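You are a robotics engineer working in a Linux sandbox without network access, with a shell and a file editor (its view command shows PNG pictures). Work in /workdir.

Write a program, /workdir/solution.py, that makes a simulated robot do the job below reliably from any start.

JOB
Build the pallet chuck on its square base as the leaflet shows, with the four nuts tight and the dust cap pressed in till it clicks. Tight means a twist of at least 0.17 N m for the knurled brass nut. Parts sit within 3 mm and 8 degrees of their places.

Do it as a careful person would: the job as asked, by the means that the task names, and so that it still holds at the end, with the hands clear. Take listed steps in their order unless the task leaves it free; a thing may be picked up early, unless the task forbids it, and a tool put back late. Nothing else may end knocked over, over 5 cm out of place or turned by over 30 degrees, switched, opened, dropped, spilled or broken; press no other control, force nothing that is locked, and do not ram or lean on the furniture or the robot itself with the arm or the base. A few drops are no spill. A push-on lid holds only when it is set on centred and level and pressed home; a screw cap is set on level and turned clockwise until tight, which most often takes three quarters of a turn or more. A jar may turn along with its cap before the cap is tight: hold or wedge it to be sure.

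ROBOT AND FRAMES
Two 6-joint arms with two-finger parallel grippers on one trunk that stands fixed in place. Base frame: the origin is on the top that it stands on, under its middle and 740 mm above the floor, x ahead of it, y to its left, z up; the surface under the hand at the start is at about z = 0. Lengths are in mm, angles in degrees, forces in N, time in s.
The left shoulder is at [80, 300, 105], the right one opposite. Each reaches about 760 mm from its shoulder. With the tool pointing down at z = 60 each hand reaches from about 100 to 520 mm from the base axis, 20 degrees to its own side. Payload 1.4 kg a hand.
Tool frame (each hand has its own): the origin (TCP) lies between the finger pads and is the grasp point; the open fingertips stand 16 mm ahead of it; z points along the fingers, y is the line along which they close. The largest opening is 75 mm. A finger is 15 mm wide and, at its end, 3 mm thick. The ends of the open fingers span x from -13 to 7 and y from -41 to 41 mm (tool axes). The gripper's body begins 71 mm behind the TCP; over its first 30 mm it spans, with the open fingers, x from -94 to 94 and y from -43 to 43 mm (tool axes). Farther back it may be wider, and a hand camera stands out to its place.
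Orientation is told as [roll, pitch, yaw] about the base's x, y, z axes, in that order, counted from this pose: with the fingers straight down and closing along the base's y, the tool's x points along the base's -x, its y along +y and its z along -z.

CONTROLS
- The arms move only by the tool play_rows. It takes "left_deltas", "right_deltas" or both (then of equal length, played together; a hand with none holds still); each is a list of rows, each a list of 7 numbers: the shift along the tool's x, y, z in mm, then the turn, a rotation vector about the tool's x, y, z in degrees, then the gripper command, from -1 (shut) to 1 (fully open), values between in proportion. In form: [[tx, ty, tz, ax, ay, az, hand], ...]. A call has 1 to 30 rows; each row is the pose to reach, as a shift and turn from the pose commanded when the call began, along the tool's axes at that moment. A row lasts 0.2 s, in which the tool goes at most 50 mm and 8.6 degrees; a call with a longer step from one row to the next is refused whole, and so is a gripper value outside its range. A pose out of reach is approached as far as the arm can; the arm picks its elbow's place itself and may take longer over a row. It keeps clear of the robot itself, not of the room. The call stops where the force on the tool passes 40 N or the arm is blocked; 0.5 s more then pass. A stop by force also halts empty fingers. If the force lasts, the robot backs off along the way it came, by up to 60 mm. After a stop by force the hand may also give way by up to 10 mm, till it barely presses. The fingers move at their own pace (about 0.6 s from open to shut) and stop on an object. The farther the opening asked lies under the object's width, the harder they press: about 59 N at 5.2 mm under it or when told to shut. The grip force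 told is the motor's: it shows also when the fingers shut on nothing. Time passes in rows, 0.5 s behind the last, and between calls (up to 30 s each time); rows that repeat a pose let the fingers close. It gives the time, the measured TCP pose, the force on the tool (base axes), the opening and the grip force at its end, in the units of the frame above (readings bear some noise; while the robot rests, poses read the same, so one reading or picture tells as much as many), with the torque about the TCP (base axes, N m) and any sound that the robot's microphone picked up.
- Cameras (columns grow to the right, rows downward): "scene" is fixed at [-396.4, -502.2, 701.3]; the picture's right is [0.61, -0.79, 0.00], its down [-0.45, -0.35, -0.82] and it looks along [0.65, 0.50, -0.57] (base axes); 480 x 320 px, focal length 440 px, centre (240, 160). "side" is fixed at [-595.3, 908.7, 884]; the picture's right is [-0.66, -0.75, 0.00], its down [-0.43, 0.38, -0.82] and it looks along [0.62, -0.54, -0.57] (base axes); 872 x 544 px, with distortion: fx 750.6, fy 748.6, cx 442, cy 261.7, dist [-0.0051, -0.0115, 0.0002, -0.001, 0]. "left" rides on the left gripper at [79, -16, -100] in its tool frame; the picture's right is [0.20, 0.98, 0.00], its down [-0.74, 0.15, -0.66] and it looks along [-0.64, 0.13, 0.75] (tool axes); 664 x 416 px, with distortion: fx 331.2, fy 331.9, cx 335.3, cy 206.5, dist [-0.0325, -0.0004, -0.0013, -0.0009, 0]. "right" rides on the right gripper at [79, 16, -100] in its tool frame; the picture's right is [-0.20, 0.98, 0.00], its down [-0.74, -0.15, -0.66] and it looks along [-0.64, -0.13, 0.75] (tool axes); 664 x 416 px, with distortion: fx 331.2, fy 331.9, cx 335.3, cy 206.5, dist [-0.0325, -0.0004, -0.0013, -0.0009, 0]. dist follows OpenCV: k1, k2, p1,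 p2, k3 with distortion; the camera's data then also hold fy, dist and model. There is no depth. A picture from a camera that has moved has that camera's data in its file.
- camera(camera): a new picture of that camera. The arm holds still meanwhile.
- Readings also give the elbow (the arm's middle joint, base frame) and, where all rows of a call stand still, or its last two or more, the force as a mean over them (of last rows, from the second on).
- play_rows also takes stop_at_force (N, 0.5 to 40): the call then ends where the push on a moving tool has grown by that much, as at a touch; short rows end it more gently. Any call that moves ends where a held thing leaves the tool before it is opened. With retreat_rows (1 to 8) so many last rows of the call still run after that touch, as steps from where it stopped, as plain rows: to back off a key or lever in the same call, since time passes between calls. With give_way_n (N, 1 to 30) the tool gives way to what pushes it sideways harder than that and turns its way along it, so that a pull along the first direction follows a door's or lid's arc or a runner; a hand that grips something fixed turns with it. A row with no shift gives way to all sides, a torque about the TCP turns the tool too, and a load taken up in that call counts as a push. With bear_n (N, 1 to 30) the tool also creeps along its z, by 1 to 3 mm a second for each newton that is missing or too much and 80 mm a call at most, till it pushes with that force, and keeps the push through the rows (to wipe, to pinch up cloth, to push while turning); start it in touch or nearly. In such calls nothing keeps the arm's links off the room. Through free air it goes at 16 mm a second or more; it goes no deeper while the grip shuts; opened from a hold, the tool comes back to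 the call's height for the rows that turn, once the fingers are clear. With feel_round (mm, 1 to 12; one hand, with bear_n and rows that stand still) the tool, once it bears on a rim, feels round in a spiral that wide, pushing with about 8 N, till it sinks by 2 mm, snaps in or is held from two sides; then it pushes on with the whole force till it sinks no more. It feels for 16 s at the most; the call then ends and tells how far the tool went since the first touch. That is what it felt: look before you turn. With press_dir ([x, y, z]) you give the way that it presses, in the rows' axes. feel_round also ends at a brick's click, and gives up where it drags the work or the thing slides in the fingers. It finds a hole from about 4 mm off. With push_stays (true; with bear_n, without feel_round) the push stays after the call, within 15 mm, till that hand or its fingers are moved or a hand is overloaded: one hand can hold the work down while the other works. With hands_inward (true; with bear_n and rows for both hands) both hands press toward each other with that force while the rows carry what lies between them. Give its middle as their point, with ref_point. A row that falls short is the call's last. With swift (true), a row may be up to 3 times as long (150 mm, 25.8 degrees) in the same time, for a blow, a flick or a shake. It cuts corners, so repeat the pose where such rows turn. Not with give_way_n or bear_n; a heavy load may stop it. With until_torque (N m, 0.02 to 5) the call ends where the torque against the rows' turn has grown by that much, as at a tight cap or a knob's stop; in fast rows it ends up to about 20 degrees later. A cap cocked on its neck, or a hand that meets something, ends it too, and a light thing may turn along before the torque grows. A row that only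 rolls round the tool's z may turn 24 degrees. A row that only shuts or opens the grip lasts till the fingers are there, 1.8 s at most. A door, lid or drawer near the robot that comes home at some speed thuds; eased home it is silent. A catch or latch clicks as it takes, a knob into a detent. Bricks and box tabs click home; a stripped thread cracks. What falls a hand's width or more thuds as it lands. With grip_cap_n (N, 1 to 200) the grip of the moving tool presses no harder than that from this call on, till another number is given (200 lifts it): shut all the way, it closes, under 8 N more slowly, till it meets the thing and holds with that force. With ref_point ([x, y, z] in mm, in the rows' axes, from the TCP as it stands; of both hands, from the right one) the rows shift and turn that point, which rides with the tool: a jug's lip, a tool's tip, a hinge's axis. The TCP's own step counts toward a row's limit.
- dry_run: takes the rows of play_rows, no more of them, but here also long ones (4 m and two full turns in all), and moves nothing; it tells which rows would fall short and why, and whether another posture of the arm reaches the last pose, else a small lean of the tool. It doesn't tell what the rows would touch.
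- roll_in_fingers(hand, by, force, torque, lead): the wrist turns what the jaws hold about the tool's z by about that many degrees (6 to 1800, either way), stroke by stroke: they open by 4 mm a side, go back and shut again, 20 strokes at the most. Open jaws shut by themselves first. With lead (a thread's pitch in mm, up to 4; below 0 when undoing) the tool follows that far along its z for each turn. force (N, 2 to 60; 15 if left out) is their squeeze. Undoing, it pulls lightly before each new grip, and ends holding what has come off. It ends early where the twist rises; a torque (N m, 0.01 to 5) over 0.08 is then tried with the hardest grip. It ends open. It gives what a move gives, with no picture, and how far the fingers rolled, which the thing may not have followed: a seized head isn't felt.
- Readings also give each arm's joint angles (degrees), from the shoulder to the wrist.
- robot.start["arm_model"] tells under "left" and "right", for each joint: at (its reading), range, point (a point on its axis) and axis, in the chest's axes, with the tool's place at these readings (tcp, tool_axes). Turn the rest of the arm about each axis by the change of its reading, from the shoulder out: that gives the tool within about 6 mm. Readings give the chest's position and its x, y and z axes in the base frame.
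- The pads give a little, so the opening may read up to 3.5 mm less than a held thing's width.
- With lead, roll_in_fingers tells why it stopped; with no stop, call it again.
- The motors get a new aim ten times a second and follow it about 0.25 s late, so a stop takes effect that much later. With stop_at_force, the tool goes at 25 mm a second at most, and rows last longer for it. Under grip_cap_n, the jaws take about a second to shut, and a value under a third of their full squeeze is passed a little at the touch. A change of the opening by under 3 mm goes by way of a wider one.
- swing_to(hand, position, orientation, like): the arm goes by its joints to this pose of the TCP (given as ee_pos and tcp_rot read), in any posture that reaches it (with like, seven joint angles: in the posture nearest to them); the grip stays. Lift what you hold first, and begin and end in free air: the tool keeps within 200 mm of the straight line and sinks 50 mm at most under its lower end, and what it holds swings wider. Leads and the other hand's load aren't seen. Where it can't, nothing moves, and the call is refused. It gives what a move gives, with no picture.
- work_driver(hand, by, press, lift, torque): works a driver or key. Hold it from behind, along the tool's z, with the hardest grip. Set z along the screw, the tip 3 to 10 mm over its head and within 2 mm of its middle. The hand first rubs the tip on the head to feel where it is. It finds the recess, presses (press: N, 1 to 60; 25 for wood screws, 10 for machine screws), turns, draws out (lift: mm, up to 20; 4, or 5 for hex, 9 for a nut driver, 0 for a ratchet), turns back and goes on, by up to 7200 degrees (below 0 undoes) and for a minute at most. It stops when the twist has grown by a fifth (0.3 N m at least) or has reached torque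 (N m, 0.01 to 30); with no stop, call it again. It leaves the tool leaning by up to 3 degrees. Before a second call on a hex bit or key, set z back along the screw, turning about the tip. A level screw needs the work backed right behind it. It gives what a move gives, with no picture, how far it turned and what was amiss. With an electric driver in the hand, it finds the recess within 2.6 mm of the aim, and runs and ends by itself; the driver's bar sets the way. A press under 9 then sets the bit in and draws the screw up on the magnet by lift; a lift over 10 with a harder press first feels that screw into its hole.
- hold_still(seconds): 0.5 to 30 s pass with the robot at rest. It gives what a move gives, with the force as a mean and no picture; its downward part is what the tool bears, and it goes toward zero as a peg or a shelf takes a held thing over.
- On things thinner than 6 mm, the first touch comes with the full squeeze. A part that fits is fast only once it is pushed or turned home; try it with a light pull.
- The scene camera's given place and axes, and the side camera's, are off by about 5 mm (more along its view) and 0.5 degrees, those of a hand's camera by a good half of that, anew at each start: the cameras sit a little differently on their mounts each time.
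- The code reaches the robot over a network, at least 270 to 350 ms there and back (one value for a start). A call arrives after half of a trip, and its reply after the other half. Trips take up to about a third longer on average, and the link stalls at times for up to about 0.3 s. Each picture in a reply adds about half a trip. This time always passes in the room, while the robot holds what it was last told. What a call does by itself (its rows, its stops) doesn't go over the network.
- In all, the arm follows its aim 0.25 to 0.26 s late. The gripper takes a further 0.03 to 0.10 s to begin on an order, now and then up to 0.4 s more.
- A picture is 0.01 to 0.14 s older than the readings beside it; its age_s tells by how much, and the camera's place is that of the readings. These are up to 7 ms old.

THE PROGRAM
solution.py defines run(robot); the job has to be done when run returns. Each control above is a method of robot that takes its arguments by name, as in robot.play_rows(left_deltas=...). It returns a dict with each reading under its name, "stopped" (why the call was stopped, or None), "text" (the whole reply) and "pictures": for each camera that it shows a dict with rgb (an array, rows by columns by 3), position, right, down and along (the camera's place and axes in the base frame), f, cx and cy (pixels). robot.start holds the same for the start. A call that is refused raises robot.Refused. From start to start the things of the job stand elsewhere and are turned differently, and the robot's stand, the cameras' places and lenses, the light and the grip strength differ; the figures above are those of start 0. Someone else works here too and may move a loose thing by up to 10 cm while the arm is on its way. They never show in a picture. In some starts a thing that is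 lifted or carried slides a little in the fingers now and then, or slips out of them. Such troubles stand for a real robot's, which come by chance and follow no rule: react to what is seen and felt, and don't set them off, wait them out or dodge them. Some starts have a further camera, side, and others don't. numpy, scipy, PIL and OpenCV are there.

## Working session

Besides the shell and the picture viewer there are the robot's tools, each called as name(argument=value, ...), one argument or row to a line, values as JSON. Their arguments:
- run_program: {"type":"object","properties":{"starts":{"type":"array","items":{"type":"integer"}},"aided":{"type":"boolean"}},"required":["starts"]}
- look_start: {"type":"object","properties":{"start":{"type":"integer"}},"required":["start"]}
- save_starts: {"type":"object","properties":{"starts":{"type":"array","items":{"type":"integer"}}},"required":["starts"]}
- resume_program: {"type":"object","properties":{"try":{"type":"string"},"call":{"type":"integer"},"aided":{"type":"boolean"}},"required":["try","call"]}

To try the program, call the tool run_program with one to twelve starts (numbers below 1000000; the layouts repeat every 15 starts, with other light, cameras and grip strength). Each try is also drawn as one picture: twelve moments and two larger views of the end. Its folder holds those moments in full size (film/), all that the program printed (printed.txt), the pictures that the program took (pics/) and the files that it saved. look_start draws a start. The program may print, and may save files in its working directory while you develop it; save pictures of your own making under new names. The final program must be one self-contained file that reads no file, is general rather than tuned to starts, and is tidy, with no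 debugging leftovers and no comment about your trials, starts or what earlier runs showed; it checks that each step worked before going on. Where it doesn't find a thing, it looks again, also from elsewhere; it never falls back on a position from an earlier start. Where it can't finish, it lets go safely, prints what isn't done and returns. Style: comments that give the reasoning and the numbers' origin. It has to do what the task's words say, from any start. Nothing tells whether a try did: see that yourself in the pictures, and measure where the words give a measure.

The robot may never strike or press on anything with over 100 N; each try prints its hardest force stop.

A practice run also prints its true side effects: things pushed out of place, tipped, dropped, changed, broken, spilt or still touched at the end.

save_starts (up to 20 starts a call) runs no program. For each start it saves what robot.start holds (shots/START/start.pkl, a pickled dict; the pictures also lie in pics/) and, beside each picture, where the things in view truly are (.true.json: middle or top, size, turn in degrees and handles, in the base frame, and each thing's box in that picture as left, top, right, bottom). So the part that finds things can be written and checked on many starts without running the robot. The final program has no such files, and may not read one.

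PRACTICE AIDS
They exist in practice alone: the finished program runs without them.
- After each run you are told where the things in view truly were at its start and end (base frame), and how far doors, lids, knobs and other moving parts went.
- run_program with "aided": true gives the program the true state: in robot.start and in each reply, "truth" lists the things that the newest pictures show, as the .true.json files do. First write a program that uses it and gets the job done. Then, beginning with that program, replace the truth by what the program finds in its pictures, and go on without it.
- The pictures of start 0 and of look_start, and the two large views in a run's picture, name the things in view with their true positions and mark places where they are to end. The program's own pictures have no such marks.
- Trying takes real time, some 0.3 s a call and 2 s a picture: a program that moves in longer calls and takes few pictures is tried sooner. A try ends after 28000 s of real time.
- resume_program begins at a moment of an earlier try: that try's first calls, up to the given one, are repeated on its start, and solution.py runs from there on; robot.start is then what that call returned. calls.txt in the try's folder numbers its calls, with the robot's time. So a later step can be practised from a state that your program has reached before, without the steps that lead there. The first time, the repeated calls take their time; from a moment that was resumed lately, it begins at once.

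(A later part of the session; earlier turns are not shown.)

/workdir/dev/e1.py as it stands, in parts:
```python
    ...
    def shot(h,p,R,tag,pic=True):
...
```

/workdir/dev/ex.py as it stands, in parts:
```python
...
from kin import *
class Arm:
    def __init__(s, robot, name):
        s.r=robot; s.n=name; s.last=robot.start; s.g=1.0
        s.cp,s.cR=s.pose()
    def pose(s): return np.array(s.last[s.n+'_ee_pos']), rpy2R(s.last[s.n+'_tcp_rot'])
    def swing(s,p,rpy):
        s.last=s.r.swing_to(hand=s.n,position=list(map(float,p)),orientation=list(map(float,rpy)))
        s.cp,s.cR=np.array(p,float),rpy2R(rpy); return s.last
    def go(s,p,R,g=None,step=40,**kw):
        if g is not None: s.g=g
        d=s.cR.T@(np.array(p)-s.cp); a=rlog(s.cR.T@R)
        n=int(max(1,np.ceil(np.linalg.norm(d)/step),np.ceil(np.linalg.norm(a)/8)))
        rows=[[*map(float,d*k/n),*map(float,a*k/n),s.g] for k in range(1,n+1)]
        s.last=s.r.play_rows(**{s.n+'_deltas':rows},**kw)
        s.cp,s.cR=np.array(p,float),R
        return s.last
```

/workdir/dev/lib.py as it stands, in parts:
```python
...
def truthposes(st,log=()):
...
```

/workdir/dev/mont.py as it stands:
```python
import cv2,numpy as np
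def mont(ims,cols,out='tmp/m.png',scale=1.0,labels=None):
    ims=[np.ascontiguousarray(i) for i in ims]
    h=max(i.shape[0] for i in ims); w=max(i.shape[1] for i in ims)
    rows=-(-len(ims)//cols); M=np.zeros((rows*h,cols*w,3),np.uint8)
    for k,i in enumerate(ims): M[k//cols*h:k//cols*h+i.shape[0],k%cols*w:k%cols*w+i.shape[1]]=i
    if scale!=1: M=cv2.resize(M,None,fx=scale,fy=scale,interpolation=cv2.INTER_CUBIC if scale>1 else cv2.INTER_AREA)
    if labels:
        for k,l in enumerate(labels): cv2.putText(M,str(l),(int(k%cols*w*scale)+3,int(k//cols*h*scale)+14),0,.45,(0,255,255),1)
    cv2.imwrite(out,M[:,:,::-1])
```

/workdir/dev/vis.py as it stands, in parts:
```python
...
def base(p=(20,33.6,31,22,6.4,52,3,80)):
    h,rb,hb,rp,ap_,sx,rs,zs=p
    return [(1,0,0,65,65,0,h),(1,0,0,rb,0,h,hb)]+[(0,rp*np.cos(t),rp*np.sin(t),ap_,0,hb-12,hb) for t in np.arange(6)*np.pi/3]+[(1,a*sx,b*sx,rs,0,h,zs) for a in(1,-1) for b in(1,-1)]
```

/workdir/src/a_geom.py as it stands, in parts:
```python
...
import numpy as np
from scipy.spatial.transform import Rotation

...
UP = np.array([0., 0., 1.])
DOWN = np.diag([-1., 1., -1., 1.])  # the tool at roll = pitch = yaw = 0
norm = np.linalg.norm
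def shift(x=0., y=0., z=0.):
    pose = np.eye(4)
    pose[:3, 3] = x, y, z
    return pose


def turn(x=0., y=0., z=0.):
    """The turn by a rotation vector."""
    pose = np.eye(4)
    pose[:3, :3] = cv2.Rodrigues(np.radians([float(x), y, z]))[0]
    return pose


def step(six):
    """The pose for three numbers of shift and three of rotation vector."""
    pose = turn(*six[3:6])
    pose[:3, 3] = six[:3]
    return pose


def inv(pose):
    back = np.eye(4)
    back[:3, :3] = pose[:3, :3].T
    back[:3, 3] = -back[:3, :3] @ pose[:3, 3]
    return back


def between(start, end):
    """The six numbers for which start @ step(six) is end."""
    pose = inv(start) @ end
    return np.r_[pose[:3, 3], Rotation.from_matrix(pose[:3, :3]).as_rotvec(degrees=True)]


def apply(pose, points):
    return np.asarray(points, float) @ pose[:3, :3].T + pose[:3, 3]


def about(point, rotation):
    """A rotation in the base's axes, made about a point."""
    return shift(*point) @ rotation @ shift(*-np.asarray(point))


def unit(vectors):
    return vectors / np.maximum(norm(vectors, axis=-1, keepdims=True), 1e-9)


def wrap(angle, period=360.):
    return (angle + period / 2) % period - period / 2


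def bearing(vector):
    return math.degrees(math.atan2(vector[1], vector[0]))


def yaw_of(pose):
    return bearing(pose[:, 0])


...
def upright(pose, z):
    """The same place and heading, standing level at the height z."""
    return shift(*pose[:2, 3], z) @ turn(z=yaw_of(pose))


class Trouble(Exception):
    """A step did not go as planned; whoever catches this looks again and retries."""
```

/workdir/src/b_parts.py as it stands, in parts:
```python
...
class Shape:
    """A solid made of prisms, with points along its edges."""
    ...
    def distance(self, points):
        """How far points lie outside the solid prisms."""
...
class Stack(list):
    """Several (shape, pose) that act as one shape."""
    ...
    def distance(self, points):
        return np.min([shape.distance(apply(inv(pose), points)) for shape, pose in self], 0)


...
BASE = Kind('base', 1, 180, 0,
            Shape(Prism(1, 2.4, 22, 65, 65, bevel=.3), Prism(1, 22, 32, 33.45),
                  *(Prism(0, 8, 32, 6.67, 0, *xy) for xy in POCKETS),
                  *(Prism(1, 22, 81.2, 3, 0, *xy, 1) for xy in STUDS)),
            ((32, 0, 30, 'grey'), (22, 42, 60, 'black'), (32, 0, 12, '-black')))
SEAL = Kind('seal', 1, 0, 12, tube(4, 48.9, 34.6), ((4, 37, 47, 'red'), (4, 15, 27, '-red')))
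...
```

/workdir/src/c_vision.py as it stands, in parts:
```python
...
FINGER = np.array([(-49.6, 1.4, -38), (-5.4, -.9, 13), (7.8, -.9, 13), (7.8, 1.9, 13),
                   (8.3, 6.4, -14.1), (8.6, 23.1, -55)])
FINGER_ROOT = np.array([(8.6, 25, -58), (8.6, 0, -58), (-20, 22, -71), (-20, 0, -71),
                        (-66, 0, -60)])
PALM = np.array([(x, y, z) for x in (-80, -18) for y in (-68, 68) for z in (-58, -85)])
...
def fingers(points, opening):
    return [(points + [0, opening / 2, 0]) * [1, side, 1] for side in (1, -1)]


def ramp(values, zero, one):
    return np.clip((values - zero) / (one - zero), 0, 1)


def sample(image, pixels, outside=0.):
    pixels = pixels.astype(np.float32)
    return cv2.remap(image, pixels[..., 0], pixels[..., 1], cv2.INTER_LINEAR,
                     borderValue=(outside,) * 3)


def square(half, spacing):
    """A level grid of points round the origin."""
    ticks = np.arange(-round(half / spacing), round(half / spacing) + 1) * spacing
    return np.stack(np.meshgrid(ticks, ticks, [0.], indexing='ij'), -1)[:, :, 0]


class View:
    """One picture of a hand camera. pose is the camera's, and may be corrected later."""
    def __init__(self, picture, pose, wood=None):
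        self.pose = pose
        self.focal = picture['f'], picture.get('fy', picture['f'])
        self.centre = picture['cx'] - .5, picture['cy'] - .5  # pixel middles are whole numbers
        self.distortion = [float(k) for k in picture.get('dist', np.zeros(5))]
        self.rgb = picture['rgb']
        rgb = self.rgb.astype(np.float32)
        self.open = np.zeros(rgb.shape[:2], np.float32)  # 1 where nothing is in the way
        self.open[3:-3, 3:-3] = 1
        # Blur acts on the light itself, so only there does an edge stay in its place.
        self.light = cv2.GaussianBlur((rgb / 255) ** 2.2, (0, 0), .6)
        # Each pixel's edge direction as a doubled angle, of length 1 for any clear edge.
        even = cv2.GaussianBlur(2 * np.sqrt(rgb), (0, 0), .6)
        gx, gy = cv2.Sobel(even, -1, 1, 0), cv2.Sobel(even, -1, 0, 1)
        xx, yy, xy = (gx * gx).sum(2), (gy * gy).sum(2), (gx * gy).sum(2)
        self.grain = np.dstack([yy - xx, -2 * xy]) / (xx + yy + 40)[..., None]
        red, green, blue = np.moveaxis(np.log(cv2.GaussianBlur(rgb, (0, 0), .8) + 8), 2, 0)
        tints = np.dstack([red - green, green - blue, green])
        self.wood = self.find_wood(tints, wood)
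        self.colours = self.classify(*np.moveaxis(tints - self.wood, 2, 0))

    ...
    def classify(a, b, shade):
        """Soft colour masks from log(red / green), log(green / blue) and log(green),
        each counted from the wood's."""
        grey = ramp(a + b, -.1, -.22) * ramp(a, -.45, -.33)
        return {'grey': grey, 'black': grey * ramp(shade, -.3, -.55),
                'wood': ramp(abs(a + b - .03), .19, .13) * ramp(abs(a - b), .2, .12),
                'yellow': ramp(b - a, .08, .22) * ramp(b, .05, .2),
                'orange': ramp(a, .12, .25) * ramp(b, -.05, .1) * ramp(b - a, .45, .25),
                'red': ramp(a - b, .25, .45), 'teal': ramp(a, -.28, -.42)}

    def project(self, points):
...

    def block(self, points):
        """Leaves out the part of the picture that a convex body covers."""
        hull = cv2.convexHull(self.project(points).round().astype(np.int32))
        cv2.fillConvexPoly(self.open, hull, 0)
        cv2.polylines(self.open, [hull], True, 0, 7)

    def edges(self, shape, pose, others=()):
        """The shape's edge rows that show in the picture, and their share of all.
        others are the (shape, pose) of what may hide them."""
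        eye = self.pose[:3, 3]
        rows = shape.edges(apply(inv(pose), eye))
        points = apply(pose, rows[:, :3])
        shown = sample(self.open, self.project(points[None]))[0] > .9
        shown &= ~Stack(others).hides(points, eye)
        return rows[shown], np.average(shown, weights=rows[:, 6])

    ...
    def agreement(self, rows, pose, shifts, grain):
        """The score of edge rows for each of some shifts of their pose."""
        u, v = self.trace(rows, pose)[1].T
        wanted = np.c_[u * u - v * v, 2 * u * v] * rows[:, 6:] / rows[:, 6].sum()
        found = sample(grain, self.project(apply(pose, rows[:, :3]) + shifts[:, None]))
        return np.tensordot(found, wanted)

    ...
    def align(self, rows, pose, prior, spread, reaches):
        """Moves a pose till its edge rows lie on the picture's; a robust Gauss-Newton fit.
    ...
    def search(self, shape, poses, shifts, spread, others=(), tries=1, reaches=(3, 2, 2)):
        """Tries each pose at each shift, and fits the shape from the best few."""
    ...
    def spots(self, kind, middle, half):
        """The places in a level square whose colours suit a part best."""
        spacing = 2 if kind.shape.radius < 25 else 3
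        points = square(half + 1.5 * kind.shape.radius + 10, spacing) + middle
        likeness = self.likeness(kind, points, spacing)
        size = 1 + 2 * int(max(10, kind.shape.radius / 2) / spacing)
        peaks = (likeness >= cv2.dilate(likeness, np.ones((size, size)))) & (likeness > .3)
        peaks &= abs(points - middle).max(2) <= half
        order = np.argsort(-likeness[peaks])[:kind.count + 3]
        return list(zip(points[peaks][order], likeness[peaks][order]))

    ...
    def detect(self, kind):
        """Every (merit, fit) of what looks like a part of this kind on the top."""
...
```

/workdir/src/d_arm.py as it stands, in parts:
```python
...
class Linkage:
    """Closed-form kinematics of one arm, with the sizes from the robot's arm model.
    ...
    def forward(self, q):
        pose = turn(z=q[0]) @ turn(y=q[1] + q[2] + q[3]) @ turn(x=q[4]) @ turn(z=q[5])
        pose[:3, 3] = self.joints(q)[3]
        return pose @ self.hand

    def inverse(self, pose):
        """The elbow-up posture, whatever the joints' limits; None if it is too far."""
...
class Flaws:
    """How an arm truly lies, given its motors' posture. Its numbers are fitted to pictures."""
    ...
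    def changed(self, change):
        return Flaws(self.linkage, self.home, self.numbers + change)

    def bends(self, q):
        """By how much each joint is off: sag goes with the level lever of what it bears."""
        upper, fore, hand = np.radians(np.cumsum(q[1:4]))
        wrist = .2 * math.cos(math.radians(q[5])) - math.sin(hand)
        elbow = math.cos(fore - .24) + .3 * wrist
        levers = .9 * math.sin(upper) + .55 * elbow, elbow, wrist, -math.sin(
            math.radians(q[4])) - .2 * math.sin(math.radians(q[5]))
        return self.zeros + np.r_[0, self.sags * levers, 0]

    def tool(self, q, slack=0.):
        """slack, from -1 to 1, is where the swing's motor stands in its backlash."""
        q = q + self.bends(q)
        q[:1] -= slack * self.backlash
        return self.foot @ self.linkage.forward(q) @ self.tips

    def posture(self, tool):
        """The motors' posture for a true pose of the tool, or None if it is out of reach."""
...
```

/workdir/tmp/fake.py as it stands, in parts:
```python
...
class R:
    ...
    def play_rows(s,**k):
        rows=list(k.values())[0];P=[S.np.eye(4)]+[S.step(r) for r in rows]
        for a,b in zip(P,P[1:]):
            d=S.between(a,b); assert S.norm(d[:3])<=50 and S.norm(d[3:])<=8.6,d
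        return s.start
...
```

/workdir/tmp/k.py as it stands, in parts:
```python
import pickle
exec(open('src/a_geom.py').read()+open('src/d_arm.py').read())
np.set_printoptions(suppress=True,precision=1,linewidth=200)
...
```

```bash
cd /workdir && python - <<'E'
s=open('src/d_arm.py').read()
a=s.index("        upper, fore, hand = np.radians");b=s.index("    def tool(self, q, slack")
s=s[:a]+'''        upper, fore, hand, lean, roll = np.radians([*np.cumsum(q[1:4]), *q[4:]])
        wrist = -math.sin(hand) - .1 * math.cos(roll)
        elbow = math.cos(fore - .24) + .3 * wrist
        levers = (.9 * math.sin(upper) + .55 * elbow, elbow, wrist,
                  .2 * math.sin(roll) - math.sin(lean))
        return self.zeros + [0, *self.sags * levers, 0]

'''+s[b:]
s=s.rstrip()+'''


class Arm:
    """One arm with its camera. Callers deal in true poses of the tool, or in postures."""

    def __init__(self, robot, name):
        self.robot, self.name, self.reply = robot, name, robot.start
        self.side = 1 if name == 'left' else -1
        self.linkage = Linkage(robot.start['arm_model'][name], robot.start['chest position'])
        self.q = self.aim = self.linkage.inverse(self.read())  # as read, and as commanded
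        self.flaws = Flaws(self.linkage, self.q, Flaws.USUAL)
        self.slack = 0.
        self.in_step = True  # whether aim is just what the robot holds as its command
        self.asked = 75.  # the opening that the fingers were told
        self.held = None  # the Thing in the fingers, with its pose in the tool frame
        self.find_camera(robot.start['pictures'][name])

    def read(self):
        pose = shift(*self.reply[self.name + '_ee_pos'])
        pose[:3, :3] = Rotation.from_euler('xyz', self.reply[self.name + '_tcp_rot'],
                                           degrees=True).as_matrix()
        return pose @ DOWN

    @property
    def tool(self):
        return self.flaws.tool(self.q, self.slack)

    @property
    def opening(self):
        return self.reply[self.name + '_gripper_width']

    def find_camera(self, picture):
        """The camera sits up to 7 mm off its given place; the open fingers show where."""
        given = shift(*picture['position'])
        given[:3, :3] = Rotation.from_matrix(
            np.transpose([picture[axis] for axis in ('right', 'down', 'along')])).as_matrix()
        view = View(picture, inv(self.read()) @ given)
        rows = np.array([(*a + (b - a) * t, *unit(b - a), 1)
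                         for line in fingers(FINGER, self.opening) for a, b in zip(line, line[1:])
                         for t in np.linspace(0, 1, int(3 + norm(b - a) / 3.5))[1:-1]])
        shifts = np.vstack([square(10, .75).reshape(-1, 3) + z * UP for z in range(-14, 15, 2)])
        shifts = shifts @ view.pose[:3, :3].T
        scores = view.agreement(rows, np.eye(4), shifts, cv2.GaussianBlur(view.grain, (0, 0), 1.5))
        seen, _ = view.align(rows, shift(*shifts[scores.argmax()]), np.eye(4),
                             (8, 8, 8, .5, .5, .5), (6, 4, 3, 2, 2))
        self.mount = view.pose = shift(*-seen[:3, 3]) @ view.pose
        view.block_hand(0)
        self.window = view  # in the tool frame: what shows past the shut fingers

    def camera(self, q, slack, flaws):
        return flaws.tool(q, slack) @ flaws.camera @ self.mount

    def look(self):
        picture = self.robot.camera(camera=self.name)['pictures'][self.name]
        view = View(picture, self.mount, self.window.wood)
        view.block_hand(self.opening)
        view.shot = Shot(self, self.q, self.slack)
        view.pose = view.shot.pose()
        return view

    def note(self, reply):
        """Takes in the readings of a reply."""
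        self.reply, before = reply, self.q
        q = self.linkage.inverse(self.read())
        self.q = self.aim if q is None else q
        self.slack = np.clip(self.slack + (self.q[0] - before[0]) / .1, -1, 1)

    def steps(self, postures, pace=45):
        """Postures from the first to the last, near enough to each other to be rows."""
        steps = []
        for a, b in zip(postures, postures[1:]):
            poses = [self.linkage.forward(q) for q in np.linspace(a, b, 6)]
            sixes = 5 * np.array([between(*pair) for pair in zip(poses, poses[1:])])
            count = max(norm(sixes[:, :3], axis=1).max() / pace,
                        norm(sixes[:, 3:], axis=1).max() / 8)
            steps += list(np.linspace(a, b, 2 + int(count))[1:])
        return steps

    def play(self, postures, pace=45, **options):
        """Goes through postures; pace is the way per row."""
        steps = self.steps([self.aim, *postures], pace)
        for first in range(0, len(steps), 22):  # 22 rows turn less than half round
            start, some = self.linkage.forward(self.aim), steps[first:first + 22]
            rows = [[*map(float, between(start, self.linkage.forward(q))),
                     float(self.asked / 37.5 - 1)] for q in some]
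            try:
                reply = self.robot.play_rows(**{self.name + '_deltas': rows}, **options)
            except self.robot.Refused as refusal:
                raise Trouble(f'a move was refused: {refusal}') from None
            self.aim = some[-1]
            self.note(reply)
            if reply['stopped'] or options or 'out of reach' in reply['text']:
                self.aim, self.in_step = self.q, False
                if not options:
                    raise Trouble(f'the {self.name} arm stopped short: {reply["stopped"]}')
                break

    def fall_in_step(self):
        """Rows count from the last command, which a stop changes; swing_to sets it anew."""
        pose = self.linkage.forward(self.aim)
        angles = Rotation.from_matrix((pose @ DOWN)[:3, :3]).as_euler('xyz', degrees=True)
        try:
            self.note(self.robot.swing_to(
                hand=self.name, position=pose[:3, 3].tolist(), orientation=angles.tolist(),
                like=list(self.reply[self.name + '_joint angles'])))
            self.in_step = True
        except self.robot.Refused:
            pass  # the command is only a little off, and the next journey tries again

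    def reach(self, tool):
        q = self.flaws.posture(tool)
        if q is None:
            raise Trouble(f'{tool[:3, 3].round()} is out of the {self.name} arm\\'s reach')
        return q

    def eased(self, tool):
        """The posture for a pose, with the fingers tilted outward if it takes that."""
        axis = np.cross(unit((tool[:3, 3] - self.linkage.foot) * [1, 1, 0]), UP)
        for tilt in range(0, 50, 3):
            q = self.flaws.posture(about(tool[:3, 3], turn(*axis * tilt)) @ tool)
            if q is not None:
                return q
        return None

    def perch(self, swing, radius, roll, z=170):
        """The posture with the fingers down at a place given from the arm's own foot."""
        return self.eased(shift(*self.linkage.foot) @ turn(z=swing) @ shift(radius, 0, z)
                          @ turn(z=roll) @ DOWN)

    def line(self, tool, pace=20, **options):
        """Goes straight to a pose. What the arm now hangs off its command is kept."""
        start = self.tool
        six = between(start, tool)
        trim = self.aim - self.q
        trim[:1] += self.slack * self.flaws.backlash
        shares = np.linspace(0, 1, 2 + int(max(norm(six[:3]) / 12, norm(six[3:]) / 7)))[1:-1]
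        way = [self.flaws.posture(start @ step(six * share)) for share in shares]
        self.play([q + trim for q in way + [self.reach(tool)] * 2 if q is not None],
                  pace, **options)

    def settle(self, tool, tolerance):
        """The joints stick and slip by a millimetre, so corrects till the readings agree."""
        for tries in range(9):
            miss = (tool - self.tool)[:3, 3] * [1, 1, .4]
            if tries and norm(miss) < tolerance * (1 + tries / 12):
                break
            self.line(tool)

    def grip(self, opening):
        self.asked = min(opening, 75.)
        self.play([self.aim] * 3)


class Shot:
    """Where an arm stood for a picture."""

    def __init__(self, arm, q, slack):
        self.arm, self.q, self.slack = arm, q, slack
        back = inv(self.pose())
        # How the camera moves, in its own frame, with a hundredth of each of the flaws.
        self.nudges = np.array([back @ arm.camera(q, slack, arm.flaws.changed(change))
                                for change in .01 * np.eye(len(Flaws.USUAL))])

    def pose(self):
        return self.arm.camera(self.q, self.slack, self.arm.flaws)


'''
open('src/d_arm.py','w').write(s)
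s=open('src/c_vision.py').read()
a=s.index("    def block(self, points)");b=s.index("    def edges(self, shape")
s=s[:a]+'''    def block_hand(self, opening):
        """Leaves out what the gripper covers; for a pose that is in the tool frame."""
        for body in (*fingers(np.vstack([FINGER, FINGER_ROOT]), opening), PALM):
            hull = cv2.convexHull(self.project(body).round().astype(np.int32))
            cv2.fillConvexPoly(self.open, hull, 0)
            cv2.polylines(self.open, [hull], True, 0, 7)

'''+s[b:]
s=s.replace("        self.pose = pose\n        self.focal","        self.pose, self.shot = pose, None\n        self.focal")
open('src/c_vision.py','w').write(s)
s=open('src/a_geom.py').read()
s=s.replace("from scipy.spatial","from scipy.ndimage import distance_transform_edt, map_coordinates\nfrom scipy.spatial")
open('src/a_geom.py','w').write(s)
E
cat > src/e_bench.py <<'E'
# --------------------------------------------------------------------------------- bench

# Swing, radius and roll of the left arm's views; with the right arm's mirrored ones they
# cover all that the arms can reach.
SURVEY = [(40, 150, 0), (40, 250, 60), (20, 350, 60), (20, 350, 0), (0, 350, 100),
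          (-20, 350, 100), (-70, 300, 0), (-20, 300, -100), (-10, 350, -100)]
PARKED = 25, 190, 0
# The robot's own fixed parts: the camera pole with its foot, and the arms' feet.
FIXTURES = Shape(Prism(1, 0, 75, 48), Prism(1, 0, 600, 30), Prism(1, 120, 600, 60, 0, -45, -45),
                 *(Prism(1, 0, 140, 45, 0, 60, y) for y in (300, -300)))


class Thing:
    """A part at one place, with the fits that saw it there."""

    def __init__(self, kind, pose):
        self.kind, self.pose, self.sightings = kind, pose, []

    @property
    def solid(self):
        return self.kind.shape, self.pose

    def gap(self, pose):
        return norm(self.pose[:2, 3] - pose[:2, 3])

    def note(self, view, fit):
        self.sightings.append((view.shot, inv(view.pose) @ fit.pose, fit.weight))


def hand_points(arm, opening):
    """Points on the gripper's surface, its camera and its wrist, in the tool frame."""
    outline = np.vstack([FINGER[::-1], (-49.6, 14, -38), (-5.4, 2, 13)])
    finger = np.vstack([np.linspace(a, b, 2 + int(norm(b - a) / 5))
                        for a, b in zip(outline, outline[1:])])
    palm = [(x, y, z) for x in range(-94, 7, 25) for y in range(-50, 51, 25) for z in (-66, -105)]
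    camera = [arm.mount[:3, 3] + (x, y, z) for x, z in ((-15, -5), (12, 14), (32, -8))
              for y in (-22, 0, 22)]
    wrist = [(x, y, z) for x in (-80, -8) for y in (-36, 36) for z in (-170, -250)]
    return np.vstack([*fingers(finger, opening), palm, camera, wrist])


class Bench:
    """The two arms and what they know of the things on the top."""
    CELL, CORNER = 6, np.array([-150, -840, 0])  # of the grid that holds the clutter

    def __init__(self, robot):
        self.arms = Arm(robot, 'left'), Arm(robot, 'right')
        self.base = None
        self.loose = []  # parts that stand on the top
        self.fitted = []  # parts on the base, with their poses in its frame
        self.landmarks = []  # all things as they once stood, for the arms' calibration
        self.clutter = None  # each grid cell's distance from things that are not parts
        self.bare = None  # where the bare top was seen

    def built(self):
        return Stack([(BASE.shape, np.eye(4))] + [thing.solid for thing in self.fitted])

    def solids(self, without=None):
        solids = [thing.solid for thing in self.loose if thing is not without]
        return solids + ([(self.built(), self.base.pose)] if self.base else [])

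    def clearance(self, points, without=None):
        """How far each point is from all that stands on the top."""
        gaps = Stack([(FIXTURES, np.eye(4)), *self.solids(without)]).distance(points)
        if self.clutter is not None:
            cells = np.moveaxis(points - self.CORNER, -1, 0) / self.CELL
            gaps = np.minimum(gaps, map_coordinates(self.clutter, cells, order=1, mode='nearest'))
        return gaps

    def travel(self, arm, goal):
        """Up, across and down to a posture, no higher than it takes to pass over all."""
        for other in self.arms:
            if other is not arm and other.aim[0] * other.side < -3:
                self.park(other)
        self.cross(arm, goal)

    def park(self, arm):
        self.cross(arm, arm.perch(PARKED[0] * arm.side, *PARKED[1:]))

    def cross(self, arm, goal):
        body = hand_points(arm, max(arm.opening, arm.asked))
        if arm.held:
            body = np.vstack([body, apply(arm.held.pose, arm.held.kind.shape.rims[::2, :3])])
        ends, ways = (arm.flaws.tool(arm.aim), arm.flaws.tool(goal)), []
        for z in range(int(min(end[2, 3] for end in ends)), 230, 12):
            up, down = ([arm.eased(shift(z=rise) @ end) for rise in
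                         np.arange(z - end[2, 3], 1, -35)[::-1]] for end in ends)
            up, down = ([first] + [q for q in leg if q is not None]
                        for first, leg in ((arm.aim, up), (goal, down)))
            points = np.array([apply(arm.flaws.tool(q), body) for q in
                               [up[-1], *arm.steps([up[-1], down[-1]], 15)]])
            gap = min(self.clearance(points).min(), points[..., 2].min(), 16)
            ways.append((gap - z / 100, gap, up, down))
            if gap == 16:
                break
        _, gap, up, down = max(ways, key=lambda way: way[0])
        if gap < 0:
            raise Trouble(f'the {arm.name} arm has no clear way')
        if not arm.in_step:
            arm.play(up)
            arm.fall_in_step()
            up = up[-1:]
        # The arm follows a row late, so corners and the end are held for one.
        arm.play(up[1:] + up[1:][-1:] + down[-1:] + down[::-1] + [goal])

    # ---- finding things

    def calibrate(self, rounds=1, doubt=1.):
        """Fits the arms' flaws and the landmarks' places to all sightings at once."""
        size = len(Flaws.USUAL)
        for _ in range(rounds):
            normal = np.diag(np.tile(Flaws.SPREAD, 2) ** -2)
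            slope = normal @ np.concatenate([a.flaws.numbers - Flaws.USUAL for a in self.arms])
            system, moves = np.c_[normal, slope], []
            for thing in self.landmarks:
                own = sum(self.equations(thing, *seen, doubt) for seen in thing.sightings)
                move = np.linalg.solve(own[:3, :3] + 1e-6 * np.eye(3), own[:3, 3:])
                system += own[3:, 3:] - own[3:, :3] @ move  # with the thing's place eliminated
                moves.append(move)
            change = -np.linalg.solve(system[:, :-1], system[:, -1])
            for arm, own in zip(self.arms, (change[:size], change[size:])):
                arm.flaws = arm.flaws.changed(own)
            for thing, move in zip(self.landmarks, moves):
                x, y, yaw = -move @ np.r_[change, 1]
                thing.pose = thing.pose @ shift(x, y) @ turn(z=yaw)

    def equations(self, thing, shot, seen, weight, doubt):
        """A sighting's normal equations in the thing's x, y and yaw and both arms' flaws."""
        size, pose = len(Flaws.USUAL), shot.pose() @ seen
        yaw = yaw_of(pose) - yaw_of(thing.pose)
        same = turn(z=yaw - (wrap(yaw, thing.kind.period) if thing.kind.period else 0))
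        nudges = inv(seen) @ shot.nudges @ seen / .01
        table = np.zeros((6, 2 * size + 4))
        table[:2, :2], table[5, 2] = -same[:2, :2].T, -1
        first = 3 + size * self.arms.index(shot.arm)
        table[:, first:first + size] = np.c_[
            nudges[:, :3, 3], np.degrees(nudges[:, [2, 0, 1], [1, 2, 0]])].T
        table[:, -1] = miss = between(thing.pose @ same, pose)
        # Shiny, rounded edges are found less exactly than the base's and the cover's.
        doubt *= 1 if thing.kind in (BASE, COVER) else 2.5
        noise = doubt * np.array([.45, .45, .45, .12, .12, .12 if thing.kind.period else 99])
        weight = np.linalg.inv(np.linalg.inv(weight + 1e-4 * np.eye(6)) + np.diag(noise ** 2))
        return table[:, :-1].T @ weight @ table / (1 + miss @ weight @ miss / 9)

    def viewpoint(self, arm, target, roll, z=160):
        """The nearest clear posture with this roll that has the target's surroundings in view."""
        probes = square(60, 30).reshape(-1, 3) + target
        way, options = target - arm.linkage.foot, []
        for radius in range(160, 401 if self.clutter is None else 501, 40):
            for swing in bearing(way) + np.arange(-36, 37, 9):
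                q = arm.perch(swing, radius, roll, z)
                if q is not None and abs(swing) < 95:
                    points = apply(inv(arm.flaws.tool(q)), probes)
                    shown = sample(arm.window.open, arm.window.project(points[None])).mean()
                    options.append((shown - norm(points[12] - arm.mount[:3, 3]) / 600, q))
        body = hand_points(arm, 0)
        for _, q in sorted(options, key=lambda option: -option[0]):
            if self.clearance(apply(arm.flaws.tool(q), body)).min() > 30:
                return q
        raise Trouble(f'the {arm.name} arm has no view of {target.round()}')

    def view_from(self, arm, q):
        arm.asked = 2  # shut fingers hide the least
        self.travel(arm, q)
        return arm.look()

    def sweep(self, aside=0):
        """Pictures of the whole top; aside shifts all views, to see it from elsewhere."""
        return [self.view_from(arm, arm.perch((swing + aside) * arm.side, radius, roll * arm.side))
                for arm in self.arms for swing, radius, roll in SURVEY]

    def spot_base(self, view):
        """Looks for the base with a camera that may be off by 30 mm and 7 degrees."""
        eye = view.pose[:3, 3]
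        for spot, likeness in view.spots(BASE, eye * [1, 1, 0], 450)[:2]:
            if likeness < .45:
                continue
            ray = spot + 32 * UP - eye
            poses = [shift(*spot + ray * z / ray[2]) @ turn(z=yaw)
                     for z in (-30, -15, 0, 15, 30) for yaw in range(0, 180, 15)]
            fit = view.search(BASE.shape, poses, square(9, 1.5), (20, 20, 20, 5, 5, 8),
                              tries=4, reaches=(8, 8, 6, 4, 3, 2))
            fit = view.fit(BASE.shape, fit.pose, (20, 20, 20, 5, 5, 8))
            if fit.score > .6 and fit.shown > .55:
                if not self.base:
                    self.base = Thing(BASE, upright(fit.pose, 0))
                    self.landmarks.append(self.base)
                self.base.note(view, fit)
                self.calibrate(2, doubt=20)
                self.calibrate(2)
                return

    def survey(self):
        """Finds the base, calibrates the arms on it, and then maps all else."""
        views = []
        for aside in (0, 15, -12):
            for view in self.sweep(aside):
                view.pose = view.shot.pose()
                self.spot_base(view)
                views.append(view)
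            if self.base:
                break
        else:
            raise Trouble('the base is nowhere to be seen')
        for arm in self.arms[::-1]:
            for roll in (-90, -30, 30, 90):
                views.append(self.view_from(
                    arm, self.viewpoint(arm, self.base.pose[:3, 3] + 30 * UP, roll * arm.side)))
                self.spot_base(views[-1])
        for _ in range(2):  # the parts found first sharpen the calibration for the second go
            self.loose, self.landmarks = [], [self.base]
            self.gather(views, KINDS[1:])
            self.calibrate(3)
        self.chart(views)

    def gather(self, views, kinds):
        """Adds the parts of these kinds that are missing and show best in the views."""
        candidates = []
        for view in views:
            view.pose = view.shot.pose()
        for kind in kinds:
            found = [(merit, fit, view) for view in views for merit, fit in view.detect(kind)]
            found.sort(key=lambda entry: -entry[0])
            while found:
                thing, best = Thing(kind, upright(found[0][1].pose, kind.rests)), {}
                for merit, fit, view in found:
                    if thing.gap(fit.pose) < 9 and view not in best:
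                        best[view] = merit
                        thing.note(view, fit)
                found = [entry for entry in found if thing.gap(entry[1].pose) >= 9]
                # What only looks like a part seldom does so at one place in several views.
                candidates.append((sum(merit ** 2 for merit in list(best.values())[:3]), thing))
        for merit, thing in sorted(candidates, key=lambda candidate: -candidate[0]):
            missing = thing.kind.count - sum(
                other.kind is thing.kind for other in self.loose + self.fitted)
            if missing and merit > .3 and not any(self.overlap(thing, other)
                                                  for other in [self.base] + self.loose):
                self.loose.append(thing)
                self.landmarks.append(thing)

    @staticmethod
    def overlap(one, other):
        small, large = sorted((one, other), key=lambda thing: thing.kind.shape.radius)
        middle = apply(inv(large.pose), small.pose[:3, 3]) * [1, 1, 0] + 4 * UP
        # The base's brass air fittings stand out by 13 mm and look like nuts.
        return large.kind.shape.distance(middle) < .6 * small.kind.shape.radius + (
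            8 if large.kind is BASE else 2)

    def chart(self, views):
        """Maps the clutter (trays, leaflets, the neighbour's things): all the space that no
        view saw through to the wood."""
        cells = self.CORNER + self.CELL * np.moveaxis(np.indices((170, 280, 1))[..., 0], 0, -1)
        heights = self.CELL * np.arange(50)
        taken = np.ones((*cells.shape[:2], len(heights)), bool)
        seen = np.zeros(cells.shape[:2], bool)
        for view in views:
            view.pose = view.shot.pose()
            wood = np.maximum(view.colours['wood'], view.colours['yellow'])  # with the tape
            wood = cv2.medianBlur(wood, 5) * view.open
            seen |= sample(view.open, view.project(cells)) > .9
            for level, z in enumerate(heights[:16]):
                taken[..., level] &= sample(wood, view.project(cells + (z + 2) * UP)) < .6
        self.bare = ~taken[..., 0]
        ground = taken[..., 0] & seen
        for thing in [self.base] + self.loose:
            near = thing.kind.shape.distance(apply(inv(thing.pose), cells) * [1, 1, 0] + 4 * UP)
            ground &= (near > 14) | (thing.kind is SEAL)  # the seal's stand stays
            self.bare |= (near < 8) & (thing.kind is not SEAL)
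        ground = cv2.morphologyEx(np.uint8(ground), cv2.MORPH_OPEN, np.ones((3, 3))) > 0
        # Nothing here is as high at its edge as farther in; the leaflet leans back by 28.
        highest = 35 + 1.9 * self.CELL * distance_transform_edt(ground)
        taken = np.logical_and.accumulate(taken, 2) & (heights < (ground * highest)[..., None])
        self.clutter = np.float32(self.CELL * distance_transform_edt(~taken))


E
cat > tmp/n2.py <<'E'
exec(open('dev/lib.py').read())
cv2.setNumThreads(1)
S=[0,2,5,6,7,8,9,10,11,12,13,14]
def job(s):
    st,log,_=pickle.load(open(f'runs/006_start{s}/log.pkl','rb'));t0=time.time()
    class R:
        start=st
        def camera(r,camera): return r.c
    r=R();b=Bench(r);A={a.name:a for a in b.arms}
    def view(l): r.c=l['c'];A[l['h']].note(l['r']);return A[l['h']].look()
    b.sweep=lambda aside:[view(l) for l in log if l['tag']=='survey']
    q={h:[[l for l in log if l['tag']=='base' and l['h']==h][i] for i in(0,1,4,5)] for h in A}
    b.viewpoint=lambda *a:None;b.view_from=lambda a,_:view(q[a.name].pop(0))
    b.survey();tr=truthposes(st,log);E=[];bad=[]
    for k,T in tr:
        d=min([t.gap(T) for t in [b.base]+b.loose if t.kind is k],default=999);E.append(d)
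        if d>5: bad.append((k.name,T[:2,3],round(d)))
    print(s,round(time.time()-t0),len(b.loose),len(tr),'err',np.median(E).round(1),bad,'few',[(t.kind.name,t.pose[:2,3].round(),len(t.sightings)) for t in b.loose if len(t.sightings)<2],flush=True)
    h=(b.clutter==0).sum(2);im=np.dstack([np.where(h>0,np.clip(70+h*12,0,255),0),b.bare*70,h*0]).astype(np.uint8);im=cv2.resize(im,None,fx=2,fy=2,interpolation=0)
    for t in [b.base]+b.loose:
        p=((t.pose[:3,3]-b.CORNER)/3).astype(int);cv2.circle(im,(int(p[1]),int(p[0])),int(t.kind.shape.prisms[0].a/3),(255,255,0) if t.kind is NUT else (255,255,255),1)
    return im[::-1,::-1]
if __name__=='__main__':
    from multiprocessing import Pool
    mont(Pool(2).map(job,S,1),3,labels=S)
E
export OMP_NUM_THREADS=1 OPENBLAS_NUM_THREADS=1; time python tmp/n2.py
```

```text
0 38 20 17 err 0.7 [] few []
2 39 20 16 err 1.2 [] few []
5 39 20 16 err 1.9 [] few []
6 40 20 16 err 0.5 [] few []
7 37 20 16 err 1.4 [('spring', array([397.,  69.]), 8), ('spring', array([457.,  83.]), 8), ('spring', array([270.,  83.]), 129)] few []
8 39 20 18 err 0.7 [] few []
10 28 20 17 err 1.0 [('key block', array([ 215., -107.]), 150), ('key block', array([ 241., -199.]), 72)] few [('key block', array([556., 292.]), 1), ('key block', array([ 197., -256.]), 1), ('key block', array([ 479., -183.]), 1)]
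9 33 20 16 err 0.9 [] few []
11 33 20 16 err 1.1 [] few []
13 40 20 17 err 1.0 [] few []
14 39 20 17 err 2.0 [] few []multiprocessing.pool.RemoteTraceback: 
"""
Traceback (most recent call last):
  File "/workdir/tmp/n2.py", line 14, in job
    b.survey();tr=truthposes(st,log);E=[];bad=[]
    ~~~~~~~~^^
  File "/workdir/src/e_bench.py", line 204, in survey
    raise Trouble('the base is nowhere to be seen')
Trouble: the base is nowhere to be seen
"""

The above exception was the direct cause of the following exception:

Traceback (most recent call last):
  File "/workdir/tmp/n2.py", line 25, in <module>
    mont(Pool(2).map(job,S,1),3,labels=S)
         ~~~~~~~~~~~^^^^^^^^^
Trouble: the base is nowhere to be seen

real	3m39.175s
user	6m59.315s
sys	0m3.148s
```

View /workdir/tmp/m.png

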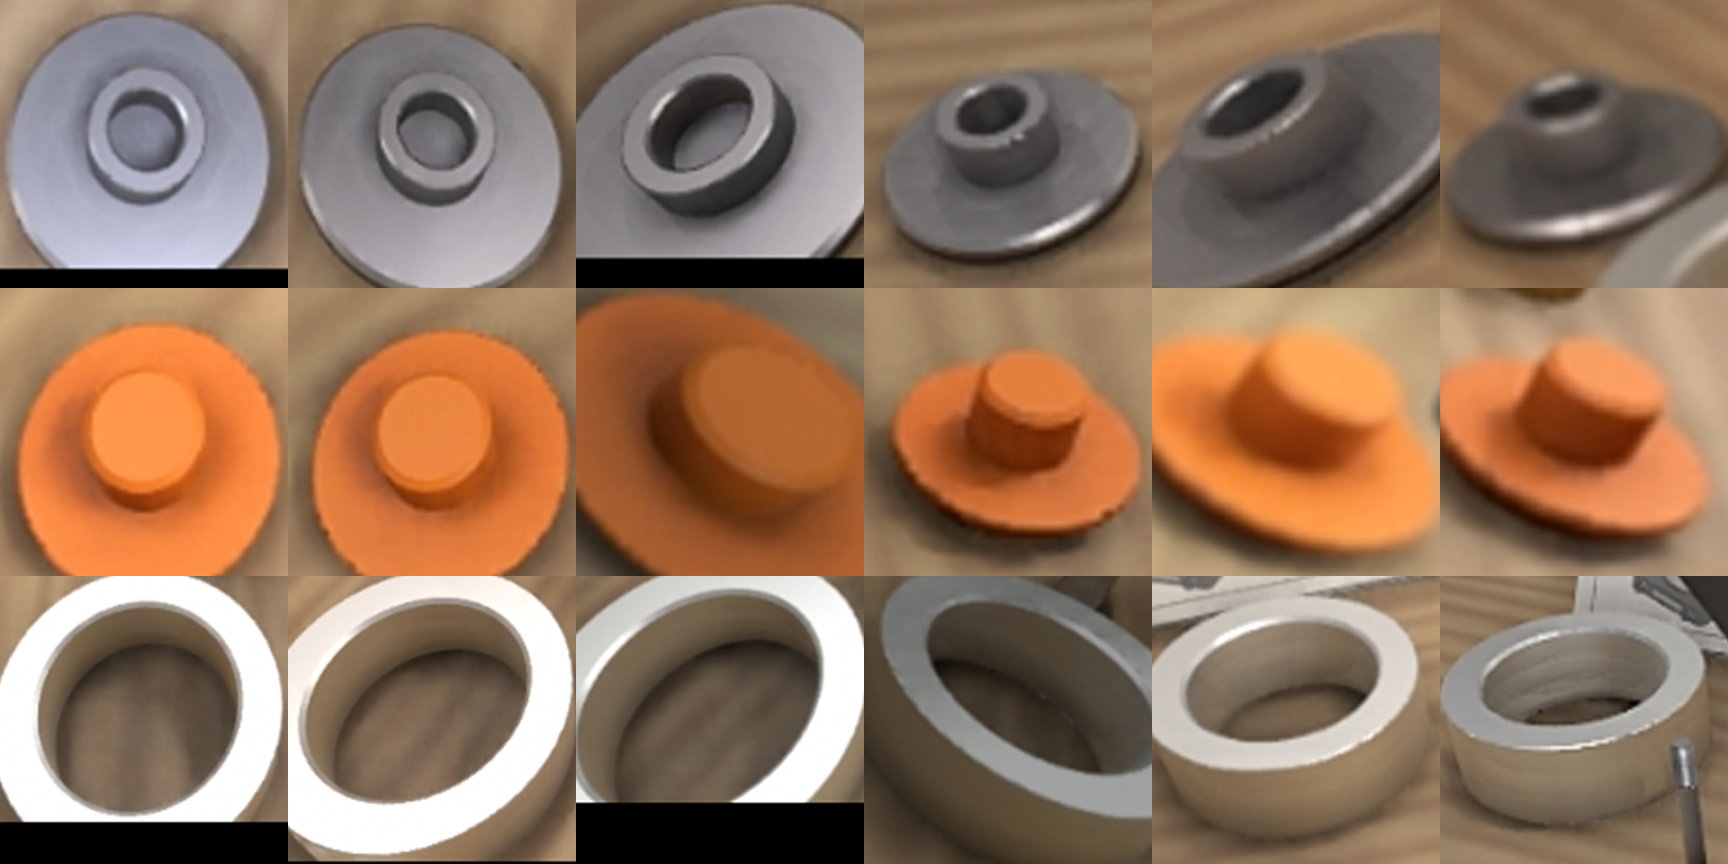

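```bash
cd /workdir && cat > tmp/n3.py <<'E'
exec(open('dev/lib.py').read())
S=[0,2,5,6,7,8,9,10,11,12,13,14];ims=[]
for s in S:
    st,log,_=pickle.load(open(f'runs/006_start{s}/log.pkl','rb'))
    print(s,[(View(st['pictures'][h],None).wood,View(log[i]['c']['pictures'][h],None).wood) for h,i in(('left',8),('right',23))])
    if s in(7,10,12): ims+=[st['pictures']['right' if s>7 else 'left']['rgb'][::-1,::-1]]+[log[i]['c']['pictures'][log[i]['h']]['rgb'][::-1,::-1] for i in((23,26,22) if s>7 else (11,12,15))]
mont(ims,4,scale=.7)
E
python tmp/n3.py | sed 's/array//g; s/, dtype=float32//g'
```

```text
0 [(([0.2 , 0.26, 4.8 ]), ([0.18, 0.24, 5.09])), (([0.19, 0.28, 4.88]), ([0.19, 0.27, 4.99]))]
2 [(([0.19, 0.25, 4.69]), ([0.17, 0.23, 4.93])), (([0.19, 0.27, 4.76]), ([0.19, 0.26, 4.7 ]))]
5 [(([0.18, 0.25, 4.73]), ([0.16, 0.24, 5.02])), (([0.23, 0.29, 4.72]), ([0.23, 0.29, 4.82]))]
6 [(([0.15, 0.25, 4.78]), ([0.13, 0.22, 5.01])), (([0.17, 0.24, 5.04]), ([0.16, 0.23, 4.98]))]
7 [(([0.19, 0.3 , 4.79]), ([0.17, 0.28, 4.98])), (([0.15, 0.24, 4.9 ]), ([0.16, 0.24, 4.85]))]
8 [(([0.19, 0.27, 4.78]), ([0.17, 0.24, 5.01])), (([0.23, 0.3 , 4.82]), ([0.23, 0.3 , 4.85]))]
9 [(([0.21, 0.27, 4.81]), ([0.2 , 0.25, 4.95])), (([0.19, 0.25, 4.79]), ([0.2 , 0.25, 4.81]))]
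10 [(([0.19, 0.25, 4.79]), ([0.17, 0.22, 4.99])), (([0.18, 0.27, 4.9 ]), ([0.18, 0.27, 4.9 ]))]
11 [(([0.17, 0.26, 4.53]), ([0.15, 0.23, 4.69])), (([0.15, 0.24, 5.01]), ([0.15, 0.24, 4.96]))]
12 [(([0.15, 0.28, 4.77]), ([0.13, 0.25, 5.06])), (([0.16, 0.23, 5.09]), ([0.16, 0.23, 4.96]))]
13 [(([0.19, 0.29, 4.98]), ([0.17, 0.26, 5.14])), (([0.19, 0.3 , 4.94]), ([0.2 , 0.29, 4.96]))]
14 [(([0.15, 0.18, 4.83]), ([0.18, 0.27, 4.9 ])), (([0.15, 0.23, 4.96]), ([0.15, 0.23, 4.91]))]
```

View /workdir/tmp/m.png

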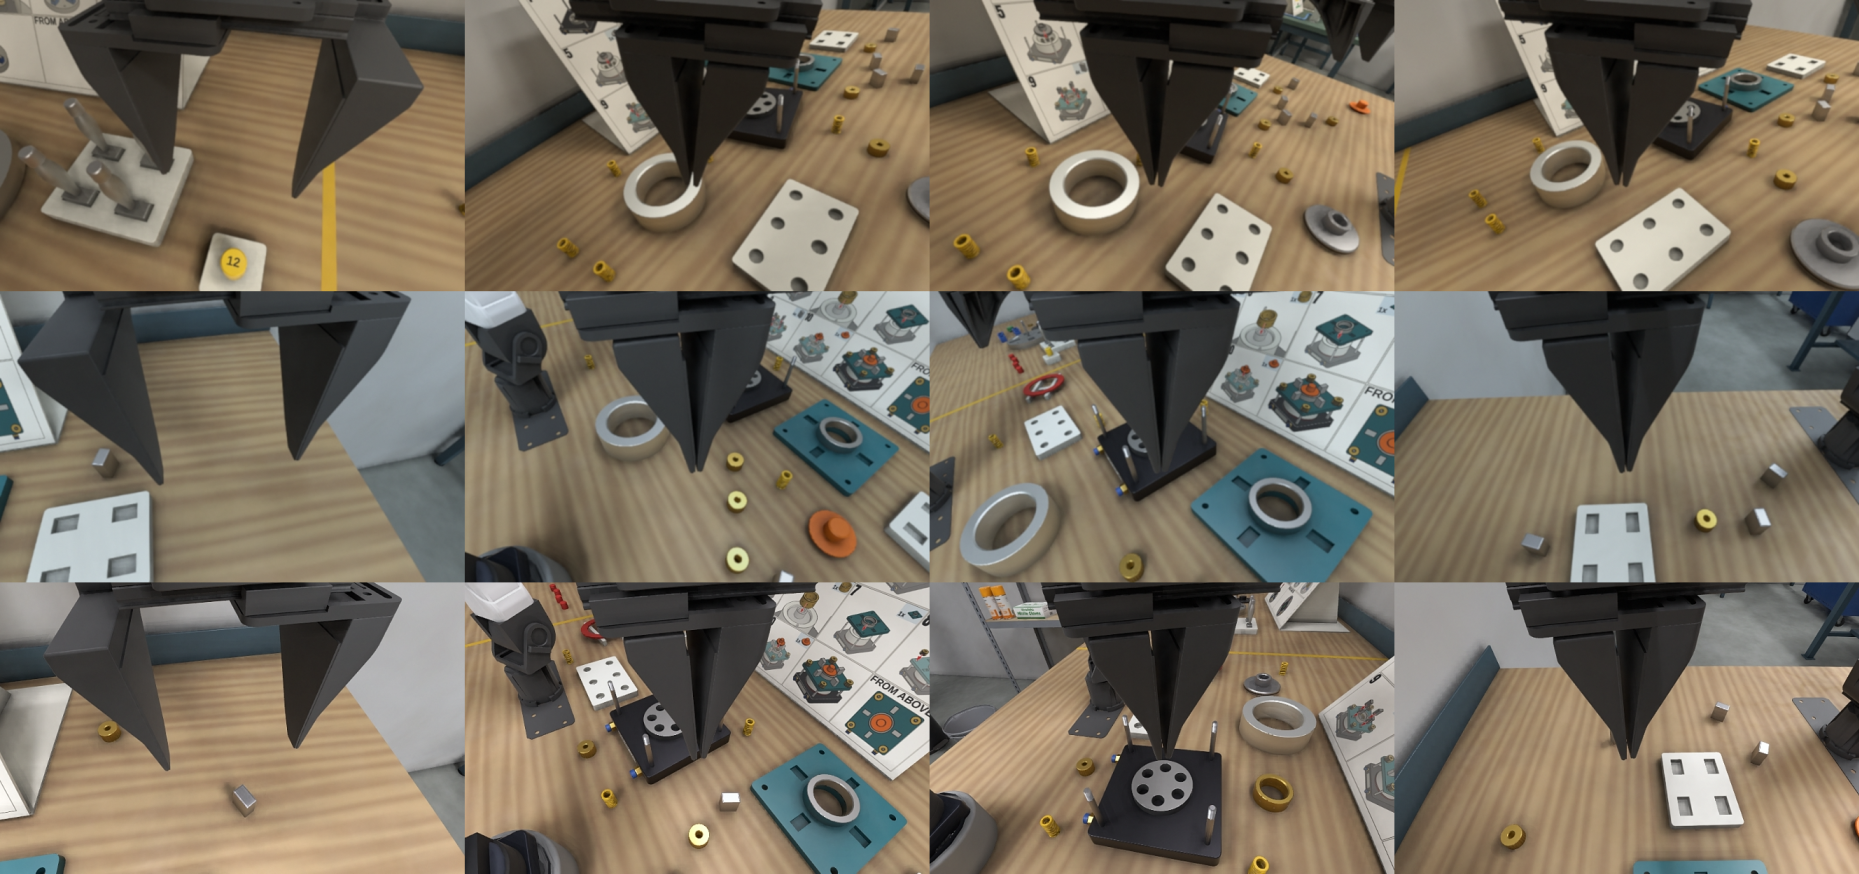

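```bash
cd /workdir && python - <<'E'
s=open('src/c_vision.py').read()
a=s.index("    @staticmethod\n    def find_wood");b=s.index("    @staticmethod\n    def classify")
s=s[:a]+'''    @staticmethod
    def find_wood(tints, known):
        """The wooden top's tint: the commonest warm one. It tells the colour cast, which
        stays for a camera, and the exposure, which doesn't."""
        tints = tints[:300:5, ::5].reshape(-1, 3)  # the rows beyond look at the wall
        warmth = tints[:, 0] + tints[:, 1]
        wood = known.copy() if known is not None else np.median(
            tints[warmth >= .6 * np.percentile(warmth, 88)], 0)
        for _ in range(6):
            near = tints[norm(tints[:, :2] - wood[:2], axis=1) < .07]
            if len(near) > 50:
                free = slice(0 if known is None else 2, 3)
                wood[free] = np.median(near, 0)[free]
        return wood

'''+s[b:]
s=s.replace("grey * ramp(shade, -.3, -.55)","grey * ramp(shade, 0, -.9)").replace("(likeness > .3)","(likeness > .2)")
open('src/c_vision.py','w').write(s)
s=open('src/b_parts.py').read()
s=s.replace("((32, 0, 30, 'grey'), (22, 42, 60, 'black'), (32, 0, 12, '-black')))","((32, 0, 30, 'grey'), (22, 42, 60, 'black'), (32, 0, 12, '-black'),\n             (22, 105, 115, '-black')))")
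open('src/b_parts.py','w').write(s)
s=open('src/e_bench.py').read()
s=s.replace("""        for spot, likeness in view.spots(BASE, eye * [1, 1, 0], 450)[:2]:
            if likeness < .45:
                continue
""","""        where = (self.base.pose[:3, 3], 90) if self.base else (eye * [1, 1, 0], 450)
        for spot, _ in view.spots(BASE, *where)[:2]:
""")
open('src/e_bench.py','w').write(s)
E
export OMP_NUM_THREADS=1 OPENBLAS_NUM_THREADS=1; time python tmp/n2.py
```

```text
0 37 20 17 err 0.7 [] few []
2 39 20 16 err 1.2 [] few []
5 41 20 16 err 2.0 [] few []
6 42 20 16 err 0.5 [] few []
8 42 20 18 err 0.7 [] few []
7 46 20 16 err 1.4 [('spring', array([397.,  69.]), 8), ('spring', array([457.,  83.]), 8), ('spring', array([270.,  83.]), 129)] few []
10 40 20 17 err 0.8 [('key block', array([ 215., -107.]), 95)] few []
9 44 20 16 err 0.9 [] few []
11 42 20 16 err 1.1 [] few []
13 48 20 17 err 1.0 [] few []
14 47 20 17 err 2.0 [] few []multiprocessing.pool.RemoteTraceback: 
"""
Traceback (most recent call last):
  File "/workdir/tmp/n2.py", line 14, in job
    b.survey();tr=truthposes(st,log);E=[];bad=[]
    ~~~~~~~~^^
  File "/workdir/src/e_bench.py", line 203, in survey
    raise Trouble('the base is nowhere to be seen')
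Trouble: the base is nowhere to be seen
"""

The above exception was the direct cause of the following exception:

Traceback (most recent call last):
  File "/workdir/tmp/n2.py", line 25, in <module>
    mont(Pool(2).map(job,S,1),3,labels=S)
         ~~~~~~~~~~~^^^^^^^^^
Trouble: the base is nowhere to be seen

real	4m12.685s
user	8m16.970s
sys	0m2.795s
```

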